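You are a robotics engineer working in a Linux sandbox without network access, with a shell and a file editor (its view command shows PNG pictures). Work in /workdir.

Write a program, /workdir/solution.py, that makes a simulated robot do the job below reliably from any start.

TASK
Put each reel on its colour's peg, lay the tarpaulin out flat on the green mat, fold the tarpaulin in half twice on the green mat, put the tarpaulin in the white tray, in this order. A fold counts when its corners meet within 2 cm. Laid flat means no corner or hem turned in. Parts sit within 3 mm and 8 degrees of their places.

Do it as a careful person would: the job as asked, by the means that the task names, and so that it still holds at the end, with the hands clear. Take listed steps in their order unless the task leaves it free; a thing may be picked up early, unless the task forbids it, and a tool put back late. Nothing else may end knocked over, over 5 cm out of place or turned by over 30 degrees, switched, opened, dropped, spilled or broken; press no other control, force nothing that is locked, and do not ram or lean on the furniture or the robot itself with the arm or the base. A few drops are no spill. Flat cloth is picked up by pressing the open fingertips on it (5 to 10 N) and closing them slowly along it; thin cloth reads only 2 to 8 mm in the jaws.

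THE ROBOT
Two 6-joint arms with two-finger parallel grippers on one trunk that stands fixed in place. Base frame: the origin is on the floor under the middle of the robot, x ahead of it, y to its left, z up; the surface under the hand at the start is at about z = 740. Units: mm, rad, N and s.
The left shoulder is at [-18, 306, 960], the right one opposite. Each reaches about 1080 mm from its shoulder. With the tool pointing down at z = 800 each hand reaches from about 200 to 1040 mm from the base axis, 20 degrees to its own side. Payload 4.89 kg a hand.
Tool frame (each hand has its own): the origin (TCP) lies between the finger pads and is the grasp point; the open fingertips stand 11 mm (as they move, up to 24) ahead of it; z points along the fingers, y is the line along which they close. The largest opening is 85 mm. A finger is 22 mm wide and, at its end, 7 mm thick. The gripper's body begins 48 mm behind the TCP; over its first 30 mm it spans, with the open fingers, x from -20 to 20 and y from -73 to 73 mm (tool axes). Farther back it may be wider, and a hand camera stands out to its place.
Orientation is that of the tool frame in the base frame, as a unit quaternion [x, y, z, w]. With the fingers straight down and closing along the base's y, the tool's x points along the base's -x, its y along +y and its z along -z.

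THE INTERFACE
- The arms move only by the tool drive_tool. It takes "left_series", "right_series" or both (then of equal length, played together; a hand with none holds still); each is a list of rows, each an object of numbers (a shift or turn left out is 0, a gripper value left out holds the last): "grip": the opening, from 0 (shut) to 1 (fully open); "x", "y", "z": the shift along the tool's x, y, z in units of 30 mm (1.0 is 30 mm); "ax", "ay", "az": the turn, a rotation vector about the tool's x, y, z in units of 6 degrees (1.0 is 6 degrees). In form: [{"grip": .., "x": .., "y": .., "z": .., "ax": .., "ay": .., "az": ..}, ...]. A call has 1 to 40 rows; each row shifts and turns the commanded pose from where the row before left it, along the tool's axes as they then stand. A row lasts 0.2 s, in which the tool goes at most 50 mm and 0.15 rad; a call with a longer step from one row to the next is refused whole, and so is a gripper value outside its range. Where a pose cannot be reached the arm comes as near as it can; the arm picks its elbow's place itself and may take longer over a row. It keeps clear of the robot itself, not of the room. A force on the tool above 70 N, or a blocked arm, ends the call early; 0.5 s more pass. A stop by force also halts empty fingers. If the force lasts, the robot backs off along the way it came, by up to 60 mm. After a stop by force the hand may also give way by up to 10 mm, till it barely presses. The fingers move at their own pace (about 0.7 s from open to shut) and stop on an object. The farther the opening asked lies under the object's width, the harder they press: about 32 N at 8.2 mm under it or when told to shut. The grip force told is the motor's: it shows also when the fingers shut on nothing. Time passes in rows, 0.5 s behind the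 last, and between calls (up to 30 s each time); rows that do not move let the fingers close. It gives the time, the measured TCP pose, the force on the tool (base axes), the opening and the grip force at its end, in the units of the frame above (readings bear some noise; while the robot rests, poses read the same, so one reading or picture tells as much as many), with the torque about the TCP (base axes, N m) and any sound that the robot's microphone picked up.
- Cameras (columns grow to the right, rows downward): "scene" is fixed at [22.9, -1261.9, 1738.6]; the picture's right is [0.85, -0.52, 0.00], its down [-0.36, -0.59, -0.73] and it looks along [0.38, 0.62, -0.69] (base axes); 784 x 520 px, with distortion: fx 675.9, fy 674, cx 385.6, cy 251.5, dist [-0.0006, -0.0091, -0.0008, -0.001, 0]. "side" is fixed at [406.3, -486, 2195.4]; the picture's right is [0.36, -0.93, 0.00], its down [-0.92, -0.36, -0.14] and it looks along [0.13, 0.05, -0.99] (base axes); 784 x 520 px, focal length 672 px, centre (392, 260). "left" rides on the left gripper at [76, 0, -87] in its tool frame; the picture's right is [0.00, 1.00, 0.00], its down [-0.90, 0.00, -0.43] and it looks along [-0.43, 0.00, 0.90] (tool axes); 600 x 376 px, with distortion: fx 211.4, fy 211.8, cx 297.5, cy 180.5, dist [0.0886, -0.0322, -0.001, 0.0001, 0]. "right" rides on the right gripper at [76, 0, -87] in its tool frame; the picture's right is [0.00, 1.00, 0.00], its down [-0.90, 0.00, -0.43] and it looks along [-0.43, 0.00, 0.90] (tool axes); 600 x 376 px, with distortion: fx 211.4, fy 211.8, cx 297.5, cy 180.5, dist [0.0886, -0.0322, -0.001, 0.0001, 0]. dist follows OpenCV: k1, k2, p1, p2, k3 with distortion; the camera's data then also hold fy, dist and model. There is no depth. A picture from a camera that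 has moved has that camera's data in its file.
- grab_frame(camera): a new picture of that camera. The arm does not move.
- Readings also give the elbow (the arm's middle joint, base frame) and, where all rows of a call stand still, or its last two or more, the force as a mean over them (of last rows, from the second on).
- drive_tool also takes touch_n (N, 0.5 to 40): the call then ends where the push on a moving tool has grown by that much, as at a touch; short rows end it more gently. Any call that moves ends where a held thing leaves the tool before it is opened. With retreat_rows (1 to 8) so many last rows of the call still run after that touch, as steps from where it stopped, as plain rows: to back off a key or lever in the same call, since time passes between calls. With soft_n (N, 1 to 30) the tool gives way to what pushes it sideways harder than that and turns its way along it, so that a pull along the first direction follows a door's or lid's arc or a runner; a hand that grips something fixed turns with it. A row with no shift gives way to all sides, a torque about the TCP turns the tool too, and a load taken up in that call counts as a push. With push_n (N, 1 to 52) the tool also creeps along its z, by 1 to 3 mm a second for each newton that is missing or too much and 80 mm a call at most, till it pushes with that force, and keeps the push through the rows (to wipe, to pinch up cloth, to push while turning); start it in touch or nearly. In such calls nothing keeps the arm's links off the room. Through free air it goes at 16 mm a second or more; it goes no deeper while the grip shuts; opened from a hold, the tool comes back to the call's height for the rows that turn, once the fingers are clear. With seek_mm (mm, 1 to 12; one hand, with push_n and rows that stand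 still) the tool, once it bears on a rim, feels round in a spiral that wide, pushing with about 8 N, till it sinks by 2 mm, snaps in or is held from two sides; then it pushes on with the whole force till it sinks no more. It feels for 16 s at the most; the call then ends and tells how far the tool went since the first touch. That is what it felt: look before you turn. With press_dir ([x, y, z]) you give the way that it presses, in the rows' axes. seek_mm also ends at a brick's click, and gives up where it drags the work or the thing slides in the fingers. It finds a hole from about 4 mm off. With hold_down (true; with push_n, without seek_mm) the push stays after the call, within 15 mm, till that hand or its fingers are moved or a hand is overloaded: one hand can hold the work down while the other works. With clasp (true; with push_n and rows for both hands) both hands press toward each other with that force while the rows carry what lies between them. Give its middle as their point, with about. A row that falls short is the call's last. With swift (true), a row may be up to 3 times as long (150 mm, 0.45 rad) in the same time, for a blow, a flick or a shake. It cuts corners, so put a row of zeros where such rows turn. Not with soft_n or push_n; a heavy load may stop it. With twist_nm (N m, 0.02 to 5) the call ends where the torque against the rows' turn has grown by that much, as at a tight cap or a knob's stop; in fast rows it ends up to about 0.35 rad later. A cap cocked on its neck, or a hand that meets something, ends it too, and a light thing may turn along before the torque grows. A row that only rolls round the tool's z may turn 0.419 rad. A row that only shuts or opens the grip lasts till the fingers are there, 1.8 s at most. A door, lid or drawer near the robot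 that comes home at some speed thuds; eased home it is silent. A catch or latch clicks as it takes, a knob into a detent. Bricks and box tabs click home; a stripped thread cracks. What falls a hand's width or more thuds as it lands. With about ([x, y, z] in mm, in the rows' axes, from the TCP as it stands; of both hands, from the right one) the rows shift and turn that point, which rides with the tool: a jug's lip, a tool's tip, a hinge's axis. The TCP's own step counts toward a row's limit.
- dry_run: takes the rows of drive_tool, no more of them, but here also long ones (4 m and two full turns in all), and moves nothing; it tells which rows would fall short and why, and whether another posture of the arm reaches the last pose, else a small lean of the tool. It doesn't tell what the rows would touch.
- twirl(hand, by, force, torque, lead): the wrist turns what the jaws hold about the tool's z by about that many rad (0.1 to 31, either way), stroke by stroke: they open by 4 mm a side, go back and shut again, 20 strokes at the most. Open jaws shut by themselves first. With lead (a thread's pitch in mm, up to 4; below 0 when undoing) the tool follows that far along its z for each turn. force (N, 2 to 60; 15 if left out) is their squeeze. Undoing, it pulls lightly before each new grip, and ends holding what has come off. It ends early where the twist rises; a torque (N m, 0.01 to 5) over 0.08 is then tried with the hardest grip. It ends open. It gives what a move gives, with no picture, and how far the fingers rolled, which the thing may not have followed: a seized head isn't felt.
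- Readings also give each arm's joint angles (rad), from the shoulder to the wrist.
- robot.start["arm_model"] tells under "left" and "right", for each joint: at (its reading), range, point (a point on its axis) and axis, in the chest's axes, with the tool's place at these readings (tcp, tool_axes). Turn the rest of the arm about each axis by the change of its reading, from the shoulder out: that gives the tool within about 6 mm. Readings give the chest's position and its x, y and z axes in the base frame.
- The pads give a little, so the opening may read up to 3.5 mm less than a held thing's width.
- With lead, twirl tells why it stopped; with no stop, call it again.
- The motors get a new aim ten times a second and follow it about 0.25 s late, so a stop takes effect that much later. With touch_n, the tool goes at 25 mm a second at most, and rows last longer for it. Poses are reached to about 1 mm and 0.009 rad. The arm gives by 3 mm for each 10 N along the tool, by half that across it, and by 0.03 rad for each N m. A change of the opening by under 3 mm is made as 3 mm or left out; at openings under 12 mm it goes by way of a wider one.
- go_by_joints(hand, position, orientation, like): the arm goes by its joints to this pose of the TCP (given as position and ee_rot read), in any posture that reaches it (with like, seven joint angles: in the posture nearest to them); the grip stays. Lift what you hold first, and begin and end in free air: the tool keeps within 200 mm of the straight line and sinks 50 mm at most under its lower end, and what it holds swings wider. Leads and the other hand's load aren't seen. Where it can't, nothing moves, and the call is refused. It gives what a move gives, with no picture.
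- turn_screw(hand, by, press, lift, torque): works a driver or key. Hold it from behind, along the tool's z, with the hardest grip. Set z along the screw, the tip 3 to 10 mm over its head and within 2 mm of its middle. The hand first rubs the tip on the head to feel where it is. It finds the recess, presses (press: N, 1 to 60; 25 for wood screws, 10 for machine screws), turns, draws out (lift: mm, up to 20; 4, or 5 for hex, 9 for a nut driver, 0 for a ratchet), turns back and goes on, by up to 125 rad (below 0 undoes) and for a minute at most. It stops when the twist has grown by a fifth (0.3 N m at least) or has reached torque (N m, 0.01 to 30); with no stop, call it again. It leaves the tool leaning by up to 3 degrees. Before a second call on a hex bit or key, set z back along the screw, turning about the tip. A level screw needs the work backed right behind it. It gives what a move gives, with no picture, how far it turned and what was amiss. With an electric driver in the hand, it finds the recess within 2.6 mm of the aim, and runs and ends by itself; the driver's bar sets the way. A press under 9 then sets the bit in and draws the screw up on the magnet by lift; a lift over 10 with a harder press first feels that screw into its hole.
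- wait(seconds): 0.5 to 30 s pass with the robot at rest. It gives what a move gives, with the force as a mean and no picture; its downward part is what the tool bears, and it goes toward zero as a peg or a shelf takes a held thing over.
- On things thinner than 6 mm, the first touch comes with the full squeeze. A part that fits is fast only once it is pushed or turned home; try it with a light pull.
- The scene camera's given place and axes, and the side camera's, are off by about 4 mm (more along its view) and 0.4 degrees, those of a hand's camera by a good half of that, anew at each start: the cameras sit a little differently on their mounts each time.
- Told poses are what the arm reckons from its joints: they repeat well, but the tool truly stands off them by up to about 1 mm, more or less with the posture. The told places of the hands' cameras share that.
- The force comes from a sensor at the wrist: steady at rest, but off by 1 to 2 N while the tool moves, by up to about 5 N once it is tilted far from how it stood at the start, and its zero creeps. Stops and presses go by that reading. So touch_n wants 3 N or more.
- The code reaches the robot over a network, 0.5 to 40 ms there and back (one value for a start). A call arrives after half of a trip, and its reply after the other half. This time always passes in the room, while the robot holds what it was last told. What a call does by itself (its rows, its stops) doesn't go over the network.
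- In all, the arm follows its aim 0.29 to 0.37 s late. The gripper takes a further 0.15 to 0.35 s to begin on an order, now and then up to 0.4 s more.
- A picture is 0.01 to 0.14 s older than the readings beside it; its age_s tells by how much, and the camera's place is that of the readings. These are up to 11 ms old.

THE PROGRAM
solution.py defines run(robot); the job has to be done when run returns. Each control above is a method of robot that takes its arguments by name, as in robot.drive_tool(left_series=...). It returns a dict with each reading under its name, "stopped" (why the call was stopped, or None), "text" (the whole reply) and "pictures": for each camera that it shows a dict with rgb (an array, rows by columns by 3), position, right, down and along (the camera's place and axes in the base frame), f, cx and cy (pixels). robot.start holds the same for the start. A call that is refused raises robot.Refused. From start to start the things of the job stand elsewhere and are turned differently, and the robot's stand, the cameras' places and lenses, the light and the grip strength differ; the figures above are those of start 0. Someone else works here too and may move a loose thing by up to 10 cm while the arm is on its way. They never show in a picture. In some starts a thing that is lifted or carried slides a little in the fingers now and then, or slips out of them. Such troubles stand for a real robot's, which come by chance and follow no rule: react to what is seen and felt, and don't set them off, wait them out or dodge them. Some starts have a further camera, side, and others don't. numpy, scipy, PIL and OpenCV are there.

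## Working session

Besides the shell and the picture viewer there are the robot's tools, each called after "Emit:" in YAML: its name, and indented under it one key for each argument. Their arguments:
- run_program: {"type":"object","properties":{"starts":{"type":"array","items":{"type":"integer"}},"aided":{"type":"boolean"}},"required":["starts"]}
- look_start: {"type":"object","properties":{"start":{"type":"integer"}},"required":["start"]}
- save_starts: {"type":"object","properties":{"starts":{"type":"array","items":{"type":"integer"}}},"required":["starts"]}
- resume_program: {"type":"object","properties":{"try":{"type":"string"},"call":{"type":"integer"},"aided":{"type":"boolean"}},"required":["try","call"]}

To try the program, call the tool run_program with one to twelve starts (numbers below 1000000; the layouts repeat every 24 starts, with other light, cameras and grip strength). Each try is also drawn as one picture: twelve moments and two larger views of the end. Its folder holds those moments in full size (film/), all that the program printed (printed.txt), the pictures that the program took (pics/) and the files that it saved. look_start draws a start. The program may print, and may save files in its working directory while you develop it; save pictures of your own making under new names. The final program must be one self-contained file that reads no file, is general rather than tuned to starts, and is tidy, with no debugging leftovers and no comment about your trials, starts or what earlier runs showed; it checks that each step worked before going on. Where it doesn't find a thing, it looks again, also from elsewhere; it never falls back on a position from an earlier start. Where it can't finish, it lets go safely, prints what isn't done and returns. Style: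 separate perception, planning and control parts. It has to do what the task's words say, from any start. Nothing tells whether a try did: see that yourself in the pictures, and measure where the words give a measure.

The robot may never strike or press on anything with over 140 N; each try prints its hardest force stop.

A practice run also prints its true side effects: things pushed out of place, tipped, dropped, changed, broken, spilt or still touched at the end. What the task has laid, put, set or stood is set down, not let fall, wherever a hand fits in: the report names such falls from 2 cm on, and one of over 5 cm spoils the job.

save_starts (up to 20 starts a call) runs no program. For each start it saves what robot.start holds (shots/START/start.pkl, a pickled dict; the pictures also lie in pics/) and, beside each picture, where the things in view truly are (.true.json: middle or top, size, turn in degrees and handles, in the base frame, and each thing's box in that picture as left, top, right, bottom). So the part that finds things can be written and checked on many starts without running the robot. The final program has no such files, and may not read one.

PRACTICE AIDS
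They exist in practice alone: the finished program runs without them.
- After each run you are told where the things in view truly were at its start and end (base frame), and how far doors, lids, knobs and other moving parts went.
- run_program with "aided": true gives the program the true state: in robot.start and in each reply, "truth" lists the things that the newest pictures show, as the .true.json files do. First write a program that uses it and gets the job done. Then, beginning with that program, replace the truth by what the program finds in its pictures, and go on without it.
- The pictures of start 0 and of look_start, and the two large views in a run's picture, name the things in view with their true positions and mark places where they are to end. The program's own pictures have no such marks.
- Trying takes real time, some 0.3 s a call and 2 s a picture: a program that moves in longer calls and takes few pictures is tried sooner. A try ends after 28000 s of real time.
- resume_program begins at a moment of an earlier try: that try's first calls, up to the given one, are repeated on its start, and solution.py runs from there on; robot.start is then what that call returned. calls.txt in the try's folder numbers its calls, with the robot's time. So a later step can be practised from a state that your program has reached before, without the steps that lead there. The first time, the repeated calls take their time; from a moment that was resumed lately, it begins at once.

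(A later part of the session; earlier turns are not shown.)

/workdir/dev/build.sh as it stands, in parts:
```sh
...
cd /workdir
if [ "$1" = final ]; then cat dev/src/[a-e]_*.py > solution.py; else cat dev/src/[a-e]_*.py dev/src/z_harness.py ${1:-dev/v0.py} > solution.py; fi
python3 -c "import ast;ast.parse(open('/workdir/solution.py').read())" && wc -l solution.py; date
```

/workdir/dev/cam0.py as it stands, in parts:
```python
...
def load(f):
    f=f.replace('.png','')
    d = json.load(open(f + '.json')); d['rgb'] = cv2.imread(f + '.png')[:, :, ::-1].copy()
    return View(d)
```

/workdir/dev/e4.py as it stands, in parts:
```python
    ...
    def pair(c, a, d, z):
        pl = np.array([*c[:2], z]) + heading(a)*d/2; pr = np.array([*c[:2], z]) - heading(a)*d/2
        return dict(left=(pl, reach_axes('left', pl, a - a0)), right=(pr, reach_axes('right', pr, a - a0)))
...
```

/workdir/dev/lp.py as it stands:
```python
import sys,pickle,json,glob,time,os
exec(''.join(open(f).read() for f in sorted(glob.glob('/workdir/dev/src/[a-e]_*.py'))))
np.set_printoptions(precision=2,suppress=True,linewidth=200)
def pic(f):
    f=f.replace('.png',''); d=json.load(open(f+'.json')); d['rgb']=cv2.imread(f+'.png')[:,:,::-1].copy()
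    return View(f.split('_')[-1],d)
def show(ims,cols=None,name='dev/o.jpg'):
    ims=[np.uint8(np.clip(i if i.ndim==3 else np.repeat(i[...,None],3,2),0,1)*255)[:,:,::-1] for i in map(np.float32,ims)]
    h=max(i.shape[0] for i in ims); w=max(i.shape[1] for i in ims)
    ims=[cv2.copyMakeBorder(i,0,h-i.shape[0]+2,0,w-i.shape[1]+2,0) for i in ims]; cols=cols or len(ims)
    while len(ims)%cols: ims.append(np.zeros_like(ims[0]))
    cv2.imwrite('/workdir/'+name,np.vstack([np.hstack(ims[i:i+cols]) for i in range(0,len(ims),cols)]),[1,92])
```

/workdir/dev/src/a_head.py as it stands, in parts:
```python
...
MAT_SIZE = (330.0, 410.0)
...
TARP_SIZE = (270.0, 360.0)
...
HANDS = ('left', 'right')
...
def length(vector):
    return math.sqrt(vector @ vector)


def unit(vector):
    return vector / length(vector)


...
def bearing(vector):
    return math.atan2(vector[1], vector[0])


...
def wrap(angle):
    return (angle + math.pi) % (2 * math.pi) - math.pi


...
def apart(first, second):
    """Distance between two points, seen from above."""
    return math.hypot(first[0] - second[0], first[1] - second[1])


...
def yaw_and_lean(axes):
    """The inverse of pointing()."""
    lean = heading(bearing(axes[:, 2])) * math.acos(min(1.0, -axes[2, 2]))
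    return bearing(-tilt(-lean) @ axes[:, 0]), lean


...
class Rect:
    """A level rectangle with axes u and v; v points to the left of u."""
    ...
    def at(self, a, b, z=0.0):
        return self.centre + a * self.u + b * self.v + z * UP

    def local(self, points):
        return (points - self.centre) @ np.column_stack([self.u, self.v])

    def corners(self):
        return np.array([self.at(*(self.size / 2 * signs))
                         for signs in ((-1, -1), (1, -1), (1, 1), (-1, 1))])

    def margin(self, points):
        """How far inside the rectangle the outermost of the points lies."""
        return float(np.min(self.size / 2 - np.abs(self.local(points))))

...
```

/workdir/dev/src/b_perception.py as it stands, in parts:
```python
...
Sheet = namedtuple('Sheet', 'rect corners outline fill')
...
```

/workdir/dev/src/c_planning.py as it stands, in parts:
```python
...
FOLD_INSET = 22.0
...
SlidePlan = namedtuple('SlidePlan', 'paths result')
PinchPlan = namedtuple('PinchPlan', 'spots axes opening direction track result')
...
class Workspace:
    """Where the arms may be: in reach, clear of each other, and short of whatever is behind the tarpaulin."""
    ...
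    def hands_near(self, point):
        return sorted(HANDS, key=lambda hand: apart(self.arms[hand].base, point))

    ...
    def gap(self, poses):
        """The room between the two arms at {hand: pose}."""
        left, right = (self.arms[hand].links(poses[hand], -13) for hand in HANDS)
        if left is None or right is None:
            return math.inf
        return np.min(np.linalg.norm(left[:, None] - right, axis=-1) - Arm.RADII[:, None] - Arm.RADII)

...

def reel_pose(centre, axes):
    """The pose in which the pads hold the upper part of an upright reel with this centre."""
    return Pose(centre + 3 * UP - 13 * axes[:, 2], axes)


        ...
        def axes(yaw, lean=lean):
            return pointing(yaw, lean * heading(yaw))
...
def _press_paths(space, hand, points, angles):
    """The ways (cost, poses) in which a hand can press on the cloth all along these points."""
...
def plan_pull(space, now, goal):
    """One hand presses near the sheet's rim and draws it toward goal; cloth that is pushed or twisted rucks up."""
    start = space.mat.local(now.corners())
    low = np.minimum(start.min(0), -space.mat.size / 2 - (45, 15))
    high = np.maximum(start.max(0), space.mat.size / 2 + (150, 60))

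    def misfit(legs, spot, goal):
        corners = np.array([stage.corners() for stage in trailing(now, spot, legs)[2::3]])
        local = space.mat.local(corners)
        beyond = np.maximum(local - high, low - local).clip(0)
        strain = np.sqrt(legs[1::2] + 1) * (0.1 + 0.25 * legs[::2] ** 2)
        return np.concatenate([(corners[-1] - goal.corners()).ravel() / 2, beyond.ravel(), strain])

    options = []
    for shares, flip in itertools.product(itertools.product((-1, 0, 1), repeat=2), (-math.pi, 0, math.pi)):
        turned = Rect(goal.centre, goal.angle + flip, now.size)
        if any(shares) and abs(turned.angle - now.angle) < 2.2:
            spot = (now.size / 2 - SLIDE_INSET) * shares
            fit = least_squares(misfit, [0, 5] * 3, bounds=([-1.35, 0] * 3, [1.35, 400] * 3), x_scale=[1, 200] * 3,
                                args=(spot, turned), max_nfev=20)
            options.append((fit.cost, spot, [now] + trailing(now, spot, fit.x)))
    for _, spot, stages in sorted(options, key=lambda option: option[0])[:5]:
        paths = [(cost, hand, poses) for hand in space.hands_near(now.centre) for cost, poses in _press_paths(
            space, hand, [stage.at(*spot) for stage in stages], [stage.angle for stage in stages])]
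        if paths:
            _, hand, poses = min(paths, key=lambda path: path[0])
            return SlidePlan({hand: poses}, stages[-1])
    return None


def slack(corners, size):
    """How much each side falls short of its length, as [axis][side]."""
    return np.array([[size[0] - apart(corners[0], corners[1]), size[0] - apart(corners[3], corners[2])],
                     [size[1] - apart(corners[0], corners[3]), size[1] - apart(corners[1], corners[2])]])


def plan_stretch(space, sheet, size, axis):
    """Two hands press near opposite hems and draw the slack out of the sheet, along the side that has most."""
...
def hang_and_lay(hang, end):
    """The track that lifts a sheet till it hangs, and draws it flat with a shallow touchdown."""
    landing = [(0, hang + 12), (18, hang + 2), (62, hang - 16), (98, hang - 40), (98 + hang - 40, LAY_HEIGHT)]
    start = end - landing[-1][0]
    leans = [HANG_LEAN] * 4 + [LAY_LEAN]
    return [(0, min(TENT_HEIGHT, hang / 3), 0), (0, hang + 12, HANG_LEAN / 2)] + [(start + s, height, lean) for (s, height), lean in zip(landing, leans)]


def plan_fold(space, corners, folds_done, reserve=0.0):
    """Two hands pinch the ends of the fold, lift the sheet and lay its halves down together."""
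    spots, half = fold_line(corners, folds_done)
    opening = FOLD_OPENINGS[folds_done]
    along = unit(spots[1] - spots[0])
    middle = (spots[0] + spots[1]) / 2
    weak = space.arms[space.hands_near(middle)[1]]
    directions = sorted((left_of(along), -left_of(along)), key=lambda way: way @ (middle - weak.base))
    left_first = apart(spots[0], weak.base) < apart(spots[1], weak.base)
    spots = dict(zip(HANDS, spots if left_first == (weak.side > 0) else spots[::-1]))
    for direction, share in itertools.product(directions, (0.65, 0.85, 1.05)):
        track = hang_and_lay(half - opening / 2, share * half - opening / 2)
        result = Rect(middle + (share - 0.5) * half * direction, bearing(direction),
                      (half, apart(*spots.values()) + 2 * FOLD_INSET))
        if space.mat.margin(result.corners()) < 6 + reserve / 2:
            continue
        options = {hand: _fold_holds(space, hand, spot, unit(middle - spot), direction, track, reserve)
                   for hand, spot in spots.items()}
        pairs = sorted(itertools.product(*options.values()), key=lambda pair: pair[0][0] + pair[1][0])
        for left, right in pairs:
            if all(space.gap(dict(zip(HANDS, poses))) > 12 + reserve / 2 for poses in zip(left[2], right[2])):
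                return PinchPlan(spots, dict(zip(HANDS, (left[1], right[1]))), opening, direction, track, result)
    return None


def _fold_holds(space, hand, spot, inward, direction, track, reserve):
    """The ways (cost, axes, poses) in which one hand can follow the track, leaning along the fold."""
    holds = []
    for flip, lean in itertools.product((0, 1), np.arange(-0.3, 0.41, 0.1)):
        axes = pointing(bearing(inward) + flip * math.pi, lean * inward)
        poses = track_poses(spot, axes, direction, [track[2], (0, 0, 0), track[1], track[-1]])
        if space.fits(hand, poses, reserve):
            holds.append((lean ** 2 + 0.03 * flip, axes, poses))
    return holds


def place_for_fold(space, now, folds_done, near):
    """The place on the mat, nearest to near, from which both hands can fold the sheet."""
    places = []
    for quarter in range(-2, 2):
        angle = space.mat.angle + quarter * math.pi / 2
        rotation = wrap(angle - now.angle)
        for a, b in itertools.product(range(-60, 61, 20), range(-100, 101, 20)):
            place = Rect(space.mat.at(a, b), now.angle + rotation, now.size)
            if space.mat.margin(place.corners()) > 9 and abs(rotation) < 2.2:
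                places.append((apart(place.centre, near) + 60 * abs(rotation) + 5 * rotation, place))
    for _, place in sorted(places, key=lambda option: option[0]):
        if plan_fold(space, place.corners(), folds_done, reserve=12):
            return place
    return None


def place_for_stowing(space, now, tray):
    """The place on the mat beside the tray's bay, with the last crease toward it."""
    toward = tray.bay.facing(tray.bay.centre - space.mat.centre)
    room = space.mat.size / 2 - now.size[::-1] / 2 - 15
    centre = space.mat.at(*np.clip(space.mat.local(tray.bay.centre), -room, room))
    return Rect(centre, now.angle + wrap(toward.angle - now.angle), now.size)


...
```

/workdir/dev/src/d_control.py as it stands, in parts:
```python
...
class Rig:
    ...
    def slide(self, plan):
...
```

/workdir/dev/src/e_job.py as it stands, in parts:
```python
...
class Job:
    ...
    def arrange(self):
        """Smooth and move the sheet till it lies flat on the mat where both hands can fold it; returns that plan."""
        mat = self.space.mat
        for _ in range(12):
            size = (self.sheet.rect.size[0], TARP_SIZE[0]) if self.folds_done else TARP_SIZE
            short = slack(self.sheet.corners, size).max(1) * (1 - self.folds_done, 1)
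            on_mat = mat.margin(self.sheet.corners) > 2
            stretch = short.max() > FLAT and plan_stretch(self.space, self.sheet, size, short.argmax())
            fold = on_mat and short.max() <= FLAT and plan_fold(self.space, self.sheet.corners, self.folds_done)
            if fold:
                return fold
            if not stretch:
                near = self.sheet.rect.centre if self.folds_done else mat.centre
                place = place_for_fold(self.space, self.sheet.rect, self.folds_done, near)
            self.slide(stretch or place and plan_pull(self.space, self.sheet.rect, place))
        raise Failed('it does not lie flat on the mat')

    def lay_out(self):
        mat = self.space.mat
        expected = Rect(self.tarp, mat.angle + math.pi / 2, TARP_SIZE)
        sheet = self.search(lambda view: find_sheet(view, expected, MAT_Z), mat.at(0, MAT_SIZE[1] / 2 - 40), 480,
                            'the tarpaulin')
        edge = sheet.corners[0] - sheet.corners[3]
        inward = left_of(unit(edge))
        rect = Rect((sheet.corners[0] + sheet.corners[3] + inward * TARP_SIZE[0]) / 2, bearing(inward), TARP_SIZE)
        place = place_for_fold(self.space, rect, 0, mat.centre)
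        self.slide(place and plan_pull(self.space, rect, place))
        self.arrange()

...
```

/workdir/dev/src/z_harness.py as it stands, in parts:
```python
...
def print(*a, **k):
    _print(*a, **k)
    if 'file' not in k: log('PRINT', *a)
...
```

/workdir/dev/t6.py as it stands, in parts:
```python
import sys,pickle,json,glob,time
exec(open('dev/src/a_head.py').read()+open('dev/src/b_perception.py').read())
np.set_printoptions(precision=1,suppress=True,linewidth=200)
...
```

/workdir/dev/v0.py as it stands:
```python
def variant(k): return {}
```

View /workdir/dev/o.jpg

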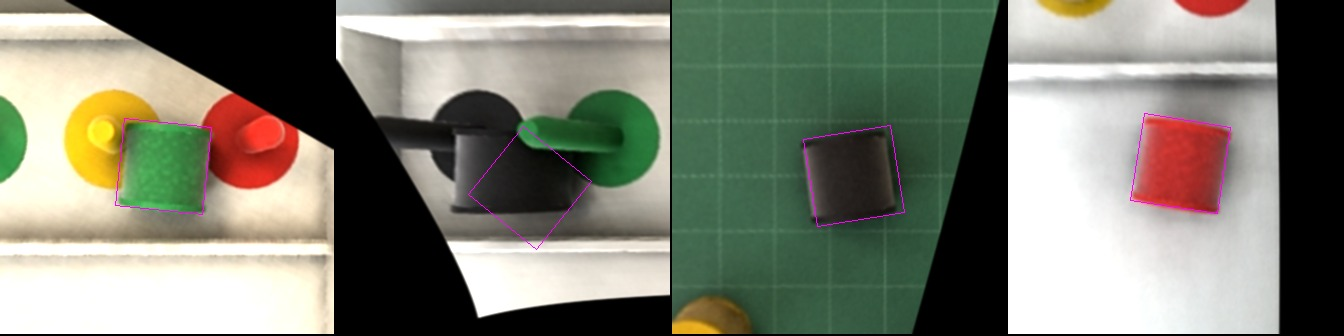

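```bash
cd /workdir; cat > dev/t7.py <<'E'
exec(open('/workdir/dev/lp.py').read())
np.set_printoptions(precision=0,suppress=True,linewidth=200)
def rs(r): return None if r is None else f'[{space.mat.local(r.centre)} {math.degrees(r.angle-space.mat.angle):.0f}]'
def ps(p): return None if p is None else ' '.join(f'{h[0]}:{space.mat.local(p.spots[h])} l{length(yaw_and_lean(p.axes[h])[1]):.1f}' for h in p.spots)
def sl(p): return None if p is None else ' '.join(f'{h[0]}{space.mat.local(x[0].p)}>{space.mat.local(x[-1].p)}l{length(yaw_and_lean(x[0].R)[1]):.1f}' for h,x in p.paths.items())+rs(p.result)
seen=set()
for i in map(int,sys.argv[1:]):
    s=pickle.load(open(f'shots/{i}/start.pkl','rb'))
    T={}
    for f in glob.glob(f'shots/{i}/pics/*true.json'):
        for t in json.load(open(f))['things']: T.setdefault(t['name'],t)
    mat=Rect(T['green mat']['top'],math.radians(T['green mat']['yaw']+90),MAT_SIZE)
    tarp=np.array(T['tarpaulin']['centre']); c=np.array(T['tarpaulin']['own_corners'])
    space=Workspace(s,mat,tarp)
    t=time.time()
    now=Rect(tarp,bearing(c[3]-c[2])+math.pi/2,TARP_SIZE); out=[]
    for k in range(4):
        pl=place_for_fold(space,now,0,mat.centre); p=pl and plan_pull(space,now,pl); out.append(sl(p))
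        if not p: break
        now=p.result
        if mat.margin(now.corners())>5 and plan_fold(space,now.corners(),0): break
    print(i,mat.centre[:2],rs(pl),out,round(time.time()-t,1))
    if tuple(mat.centre) in seen: continue
    seen.add(tuple(mat.centre))
    f1=plan_fold(space,now.corners(),0); o=[]
    for d in ([0,0,0,0],[0,0,0,0]):
        pass
    for ax,dd in ((1,(60,60)),(1,(0,15)),(1,(15,0)),(0,(0,15)),(0,(15,0))):
        c=now.corners()
        if ax==1: c[0]+=now.v*dd[0]; c[1]+=now.v*dd[1]
        else: c[0]+=now.u*dd[0]; c[3]+=now.u*dd[1]
        p=plan_stretch(space,Sheet(now,c,None,1),TARP_SIZE,ax); o.append(p and mat.local(p.paths['right'][0].p))
    r=f1.result; c=r.corners(); c[0]+=r.v*60; c[1]+=r.v*60
    print('    f1',ps(f1),o,'f2 stretch',sl(plan_stretch(space,Sheet(r,c,None,1),(180,270),1)))
E
python3 dev/t7.py 0 1 2 3 4 8 11 14 18 23 5 9
```

```text
0 [ 636. -438.] [[0. 0.] -0] ['r[170. 221.]>[-101. -146.]l0.0[[-0. -0.] 0]'] 0.5
    f1 l:[-113.   -0.] l0.3 r:[113.  -0.] l0.0 [None, None, array([-101., -139.]), array([107., 146.]), array([ 107., -146.])] f2 stretch l[-111.   27.]>[-144.   27.]l0.2 r[51. 27.]>[84. 27.]l0.2[[-0. 27.] 90]
1 [760. 190.] [[0. 0.] 0] ['l[126. 237.]>[-101. -146.]l0.0[[-0. -0.] 0]'] 0.5
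    f1 l:[113.   0.] l0.1 r:[-113.   -0.] l0.4 [array([  0., -92.]), array([  97., -139.]), array([-101., -139.]), array([-94., 137.]), array([ -98., -146.])] f2 stretch l[107. -27.]>[140. -27.]l0.0 r[-56. -27.]>[-89. -27.]l0.4[[ -0. -27.] -90]
2 [710. 240.] [[0. 0.] 0] ['l[106. 313.]>[  -9. -146.]l0.4[[0. 0.] -0]'] 0.5
    f1 l:[113.  -0.] l0.0 r:[-113.    0.] l0.3 [array([  0., -92.]), array([  97., -139.]), array([-101., -139.]), array([-93., 137.]), array([ -93., -146.])] f2 stretch l[112. -63.]>[145. -63.]l0.2 r[-51. -63.]>[-84. -63.]l0.2[[  0. -63.] -90]
3 [710. 240.] [[0. 0.] 0] ['l[112. 230.]>[-101. -146.]l0.0[[-0. -0.] 0]'] 0.6
4 [710. 290.] [[0. 0.] 0] ['l[150. 211.]>[-101. -146.]l0.0[[-0. -0.] 0]'] 0.6
    f1 l:[113.  -0.] l0.0 r:[-113.   -0.] l0.3 [array([ -0., -92.]), array([  92., -139.]), array([-101., -139.]), array([-96.,  79.]), array([ -93., -146.])] f2 stretch l[111. -99.]>[144. -99.]l0.2 r[-51. -99.]>[-84. -99.]l0.2[[ -0. -99.] -90]
8 [560. 140.] [[0. 0.] 0] ['l[ 98. 322.]>[  -9. -146.]l0.4[[0. 0.] -0]'] 0.5
    f1 l:[113.  -0.] l0.0 r:[-113.    0.] l0.1 [array([  0., -92.]), array([ 101., -139.]), array([-101., -139.]), array([-93., 146.]), array([ -93., -146.])] f2 stretch l[-51. -27.]>[-84. -27.]l0.2 r[112. -27.]>[145. -27.]l0.2[[  0. -27.] -90]
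11 [810. 240.] None [None] 0.1Traceback (most recent call last):
  File "/workdir/dev/t7.py", line 33, in <module>
    r=f1.result; c=r.corners(); c[0]+=r.v*60; c[1]+=r.v*60
      ^^^^^^^^^
AttributeError: 'NoneType' object has no attribute 'result'
```

```bash
cd /workdir; cat > dev/ed.py <<'E'
def sub(path, old, new, count=1):
    s=open(path).read(); assert old in s, (path, old[:60]); open(path,'w').write(s.replace(old,new,count))
def cut(path, start, end, new):
    s=open(path).read(); i=s.index(start); j=s.index(end,i) if end else len(s); open(path,'w').write(s[:i]+new+s[j:])
A,B,C,D,E,Z=['/workdir/dev/src/'+n for n in ('a_head.py','b_perception.py','c_planning.py','d_control.py','e_job.py','z_harness.py')]
E
python3 - <<'E'
exec(open('dev/ed.py').read())
cut(C,"    for _, spot, stages in sorted(options","def slack(",'''    plans = []
    for cost, spot, stages in sorted(options, key=lambda option: option[0])[:8]:
        for hand in HANDS:
            paths = _press_paths(space, hand, [stage.at(*spot) for stage in stages], [stage.angle for stage in stages])
            plans += [(cost + 100 * lean, SlidePlan({hand: poses}, stages[-1])) for lean, poses in paths[:1]]
    return cheapest(plans)


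''')
sub(C,"def reel_pose(",'''def cheapest(options):
    """The plan of the cheapest (cost, plan), or None if there is none."""
    return min(options, key=lambda option: option[0], default=(0, None))[1]


def reel_pose(''')
cut(C,"    for direction, share in itertools.product(directions","def _fold_holds",'''    plans = []
    for direction, share in itertools.product(directions, (0.65, 0.8, 0.9, 1.0, 1.1)):
        track = hang_and_lay(half - opening / 2, share * half - opening / 2)
        result = Rect(middle + (share - 0.5) * half * direction, bearing(direction),
                      (half, apart(*spots.values()) + 2 * FOLD_INSET))
        if space.mat.margin(result.corners()) < reserve / 2:
            continue
        options = {hand: _fold_holds(space, hand, spot, unit(middle - spot), direction, track, reserve)
                   for hand, spot in spots.items()}
        for left, right in sorted(itertools.product(*options.values()), key=lambda pair: pair[0][0] + pair[1][0]):
            if all(space.gap(dict(zip(HANDS, poses))) > 12 + reserve / 2 for poses in zip(left[2], right[2])):
                axes = dict(zip(HANDS, (left[1], right[1])))
                plans.append((left[0] + right[0] + 0.01 * share, PinchPlan(spots, axes, opening, direction, track, result)))
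                break
    return cheapest(plans)


''')
sub(C,"np.arange(-0.3, 0.41, 0.1)","np.arange(-0.3, 0.51, 0.05)")
sub(C,"holds.append((lean ** 2 + 0.03 * flip, axes, poses))","holds.append((lean ** 2 + 0.01 * flip, axes, poses))")
cut(C,"def place_for_fold(","def place_for_stowing",'''def place_for_fold(space, now, folds_done):
    """The place on the mat, well in from its edges and toward the farther arm, from which both hands can fold the sheet."""
    weak = space.arms[space.hands_near(space.mat.centre)[1]].base
    places = []
    for quarter, a, b in itertools.product(range(-2, 2), range(-60, 61, 12), range(-96, 97, 12)):
        rotation = wrap(space.mat.angle + quarter * math.pi / 2 - now.angle)
        place = Rect(space.mat.at(a, b), now.angle + rotation, now.size)
        margin = space.mat.margin(place.corners())
        if margin > 9 and abs(rotation) < 2.2:
            places.append((0.5 * max(apart(place.centre, weak), 850) + 0.2 * apart(place.centre, now.centre)
                           - min(margin, 18) + 60 * abs(rotation) + 5 * rotation, place))
    places = [place for _, place in sorted(places, key=lambda option: option[0])]
    return next((place for place in places[:6] + places[6::7]
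                 if plan_fold(space, place.corners(), folds_done, reserve=12)), None)


''')
cut(E,"                near = self.sheet.rect.centre if","            self.slide(stretch or","                place = place_for_fold(self.space, self.sheet.rect, self.folds_done)\n")
sub(E,"place_for_fold(self.space, rect, 0, mat.centre)","place_for_fold(self.space, rect, 0)")
E
sed -i 's/place_for_fold(space,now,0,mat.centre)/place_for_fold(space,now,0)/' dev/t7.py
python3 - <<'E'
s=open('/workdir/dev/t7.py').read()
s=s.replace("    print('    f1',ps(f1),o,'f2 stretch',sl(plan_stretch(space,Sheet(r,c,None,1),(180,270),1)))","""    t=time.time(); f2=plan_fold(space,r.corners(),1); mv=None
    if not f2: pl=place_for_fold(space,r,1); mv=plan_pull(space,r,pl); f2=plan_fold(space,mv.result.corners(),1)
    print('    f1',ps(f1),rs(r),[x is not None for x in o],'move',sl(mv),'f2',ps(f2),f2 and rs(f2.result),round(time.time()-t,1))""")
open('/workdir/dev/t7.py','w').write(s)
E
python3 dev/t7.py 0 1 2 4 8 11 14 18 22 23 5 9
```

```text
0 [ 636. -438.] [[-12.   0.] -0] ['r[170. 221.]>[-113. -146.]l0.0[[-12.  -0.] 0]'] 0.9
    f1 l:[-125.   -0.] l0.2 r:[101.  -0.] l0.0 [[-12.  54.] 90] [False, False, True, True, True] move r[-12.  -2.]>[-118.   22.]l0.0[[-62.  22.] -0] f2 l:[-130.   22.] l0.2 r:[ 6. 21.] l0.2 [[-62.  42.] 90] 2.3
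1 [760. 190.] [[-12.   0.] 0] ['l[126. 237.]>[-113. -146.]l0.0[[-12.  -0.] 0]'] 0.8
    f1 l:[101.  -0.] l0.1 r:[-125.   -0.] l0.1 [[-12. -54.] -90] [True, True, True, True, True] move None f2 l:[-12.  14.] l0.0 r:[ -12. -122.] l0.0 [[-80. -54.] -180] 0.1
2 [710. 240.] [[-12.   0.] 0] ['l[102. 221.]>[-113. -146.]l0.0[[-12.  -0.] 0]'] 0.8
    f1 l:[101.  -0.] l0.0 r:[-125.   -0.] l0.0 [[-12. -90.] -90] [True, True, True, True, True] move None f2 l:[-12. -22.] l0.0 r:[ -12. -158.] l0.0 [[-53. -90.] -180] 0.2
4 [710. 290.] [[-12.   0.] 0] ['l[150. 211.]>[-113. -146.]l0.0[[-12.  -0.] 0]'] 0.8
    f1 l:[101.  -0.] l0.0 r:[-125.   -0.] l0.2 [[ -12. -108.] -90] [True, True, True, True, True] move None f2 l:[-12. -40.] l0.0 r:[ -12. -176.] l0.0 [[ -66. -108.] -180] 0.2
8 [560. 140.] [[-12.   0.] 0] ['l[ 96. 230.]>[-113. -146.]l0.0[[-12.  -0.] 0]'] 0.9
    f1 l:[101.  -0.] l0.0 r:[-125.   -0.] l0.0 [[-12. -27.] -90] [True, True, True, True, True] move None f2 l:[-12.  41.] l0.0 r:[-12. -95.] l0.0 [[-32. -27.] -180] 0.2
11 [810. 240.] [[-12.   0.] 0] ['l[190. 209.]>[-113. -142.]l0.2[[-12.  -0.] 0]'] 0.8
    f1 l:[101.  -0.] l0.3 r:[-125.   -0.] l0.3 [[ -12. -108.] -90] [True, True, True, True, True] move None f2 l:[-12. -40.] l0.0 r:[ -12. -176.] l0.2 [[ -93. -108.] -180] 0.1
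14 [560. 140.] [[-12.   0.] 0] ['l[103. 229.]>[-113. -146.]l0.0[[-12.  -0.] 0]'] 0.9
18 [710. 140.] [[-12.   0.] 0] ['l[189. 194.]>[-113. -146.]l0.0[[-12.  -0.] 0]'] 0.9
    f1 l:[101.  -0.] l0.0 r:[-125.   -0.] l0.0 [[-12. -27.] -90] [True, True, True, True, True] move None f2 l:[-12.  41.] l0.0 r:[-12. -95.] l0.0 [[-32. -27.] -180] 0.2
22 [660. 190.] [[-12.   0.] 0] ['l[173. 234.]>[-113. -146.]l0.0[[-12.  -0.] 0]'] 0.9
    f1 l:[101.  -0.] l0.0 r:[-125.   -0.] l0.0 [[-12. -27.] -90] [True, True, True, True, True] move None f2 l:[-12.  41.] l0.0 r:[-12. -95.] l0.0 [[-32. -27.] -180] 0.2
23 [810. 240.] [[-12.   0.] 0] ['l[151. 224.]>[-113. -142.]l0.2[[-12.  -0.] 0]'] 0.8
5 [660. 290.] [[-12.   0.] 0] ['l[153. 226.]>[-113. -146.]l0.0[[-12.  -0.] 0]'] 0.9
    f1 l:[101.  -0.] l0.0 r:[-125.   -0.] l0.0 [[ -12. -108.] -90] [True, True, True, True, True] move None f2 l:[-12. -40.] l0.0 r:[ -12. -176.] l0.0 [[ -32. -108.] -180] 0.2
9 [710. 140.] [[-12.   0.] 0] ['l[ 95. 214.]>[-113. -146.]l0.0[[-12.  -0.] 0]'] 0.9
```

```bash
cd /workdir && ls dev dev/src runs | head -120 && wc -l dev/src/* && cat dev/build.sh && cat dev/ed.py && cat dev/src/a_head.py
```

```text
dev:
build.sh
cam0.py
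crop.py
e1.py
e10.py
e2.py
e3.py
e4.py
e5.py
e6.py
e7.py
e8.py
e9.py
ed.py
last.sh
lib0.py
lp.py
m_scene0.jpg
m_scene1.jpg
m_side0.jpg
m_side1.jpg
mo.py
mont.py
o.jpg
o2.jpg
sheets.py
show.sh
src
src_bak1
summ.py
t1.py
t2.py
t3.py
t4.py
t5.py
t6.py
t7.py
t8.py
t9.py
v0.py
v1.py
zoom.py

dev/src:
a_head.py
b_perception.py
c_planning.py
d_control.py
e_job.py
z_harness.py

runs:
003_start4
004_start4
005_start4
006_start4
007_start4
008_start4
009_start4
010_start4
011_start4
012_start4
013_start0
013_start11
013_start14
014_start0
014_start1
014_start10
014_start11
014_start14
014_start18
014_start22
014_start23
014_start3
014_start4
014_start7
014_start8
  160 dev/src/a_head.py
  314 dev/src/b_perception.py
  417 dev/src/c_planning.py
  249 dev/src/d_control.py
  300 dev/src/e_job.py
   80 dev/src/z_harness.py
 1520 total
#!/bin/bash
# build.sh [variant file] : dev build ; build.sh final : clean build
cd /workdir
if [ "$1" = final ]; then cat dev/src/[a-e]_*.py > solution.py; else cat dev/src/[a-e]_*.py dev/src/z_harness.py ${1:-dev/v0.py} > solution.py; fi
python3 -c "import ast;ast.parse(open('/workdir/solution.py').read())" && wc -l solution.py; date
def sub(path, old, new, count=1):
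    s=open(path).read(); assert old in s, (path, old[:60]); open(path,'w').write(s.replace(old,new,count))
def cut(path, start, end, new):
    s=open(path).read(); i=s.index(start); j=s.index(end,i) if end else len(s); open(path,'w').write(s[:i]+new+s[j:])
A,B,C,D,E,Z=['/workdir/dev/src/'+n for n in ('a_head.py','b_perception.py','c_planning.py','d_control.py','e_job.py','z_harness.py')]
"""Put the reels on their pegs, then lay out, fold and stow the tarpaulin.

Lengths are in mm, angles in rad, and places in the robot's base frame.
"""
import copy
import itertools
import math
from collections import namedtuple

import cv2
import numpy as np
from scipy.ndimage import gaussian_filter1d
from scipy.optimize import least_squares
from scipy.spatial.transform import Rotation

# The things of the job.
TABLE_Z = 740.0
MAT_Z = TABLE_Z + 2
MAT_SIZE = (330.0, 410.0)
TRAY_FLOOR_Z = TABLE_Z + 5
TRAY_RIM_Z = TABLE_Z + 36
TRAY_SIZE = (330.0, 210.0)
BAY_SIZE = (240.0, 198.0)
PEG_TOP_Z = TABLE_Z + 39
PEGS_TO_TRAY = 125.0
PEGS_TO_BAY = 163.0
PEGS_TO_DIVIDER = 39.0
WALL = 4.0
PEG_RADIUS = 5.0
DISC_RADIUS = 17.9
REEL_RADIUS = 14.5
REEL_HEIGHT = 26.0
TARP_SIZE = (270.0, 360.0)
COLOURS = ('black', 'green', 'yellow', 'red')

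# The robot.
HANDS = ('left', 'right')
FULL_OPENING = 85.0
CAMERA_IN_TOOL = np.array([76.0, 0.0, -87.0])


class Failed(Exception):
    """A step did not work."""


# ======================================================================
# Geometry
# ======================================================================

UP = np.array([0.0, 0.0, 1.0])
Pose = namedtuple('Pose', 'p R')


def length(vector):
    return math.sqrt(vector @ vector)


def unit(vector):
    return vector / length(vector)


def heading(angle):
    return np.array([math.cos(angle), math.sin(angle), 0.0])


def bearing(vector):
    return math.atan2(vector[1], vector[0])


def left_of(vector):
    return np.array([-vector[1], vector[0], 0.0])


def wrap(angle):
    return (angle + math.pi) % (2 * math.pi) - math.pi


def at_height(point, z):
    return np.array([point[0], point[1], z])


def apart(first, second):
    """Distance between two points, seen from above."""
    return math.hypot(first[0] - second[0], first[1] - second[1])


def turn(rotation_vector):
    return cv2.Rodrigues(np.asarray(rotation_vector, float))[0]


def tilt(lean):
    """The rotation that tips downward fingers toward the level vector lean, by its length."""
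    return turn(-left_of(lean))


def pointing(yaw, lean=(0.0, 0.0)):
    """Tool axes with the fingers down and the camera behind them, seen along yaw."""
    ahead = heading(yaw)
    return tilt(lean) @ np.column_stack([-ahead, left_of(ahead), -UP])


def yaw_and_lean(axes):
    """The inverse of pointing()."""
    lean = heading(bearing(axes[:, 2])) * math.acos(min(1.0, -axes[2, 2]))
    return bearing(-tilt(-lean) @ axes[:, 0]), lean


def finger_length(opening):
    """How far the fingertips stand ahead of the TCP at this opening."""
    return math.sqrt(57.5 ** 2 - (opening / 2 - 5.6) ** 2) - 33


def tips_at(point, axes, opening=0.0):
    """The pose that has the middle between the fingertips at point."""
    return Pose(point - axes[:, 2] * finger_length(opening), axes)


def raised(pose, height):
    return Pose(pose.p + height * UP, pose.R)


class Rect:
    """A level rectangle with axes u and v; v points to the left of u."""

    def __init__(self, centre, angle, size):
        self.centre = at_height(centre, 0.0)
        self.angle = angle
        self.size = np.array(size, float)
        self.u = heading(angle)
        self.v = left_of(self.u)

    @classmethod
    def around(cls, points):
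        centre, size, degrees = cv2.minAreaRect(np.float32(points[:, :2]))
        return cls(centre, math.radians(degrees), size)

    def at(self, a, b, z=0.0):
        return self.centre + a * self.u + b * self.v + z * UP

    def local(self, points):
        return (points - self.centre) @ np.column_stack([self.u, self.v])

    def corners(self):
        return np.array([self.at(*(self.size / 2 * signs))
                         for signs in ((-1, -1), (1, -1), (1, 1), (-1, 1))])

    def margin(self, points):
        """How far inside the rectangle the outermost of the points lies."""
        return float(np.min(self.size / 2 - np.abs(self.local(points))))

    def grown(self, margin):
        return Rect(self.centre, self.angle, self.size + 2 * margin)

    def facing(self, direction):
        """The same rectangle, with u along the side that is nearest to direction."""
        quarters = round(wrap(bearing(direction) - self.angle) / (math.pi / 2))
        size = self.size[::-1] if quarters % 2 else self.size
        return Rect(self.centre, self.angle + quarters * math.pi / 2, size)
```

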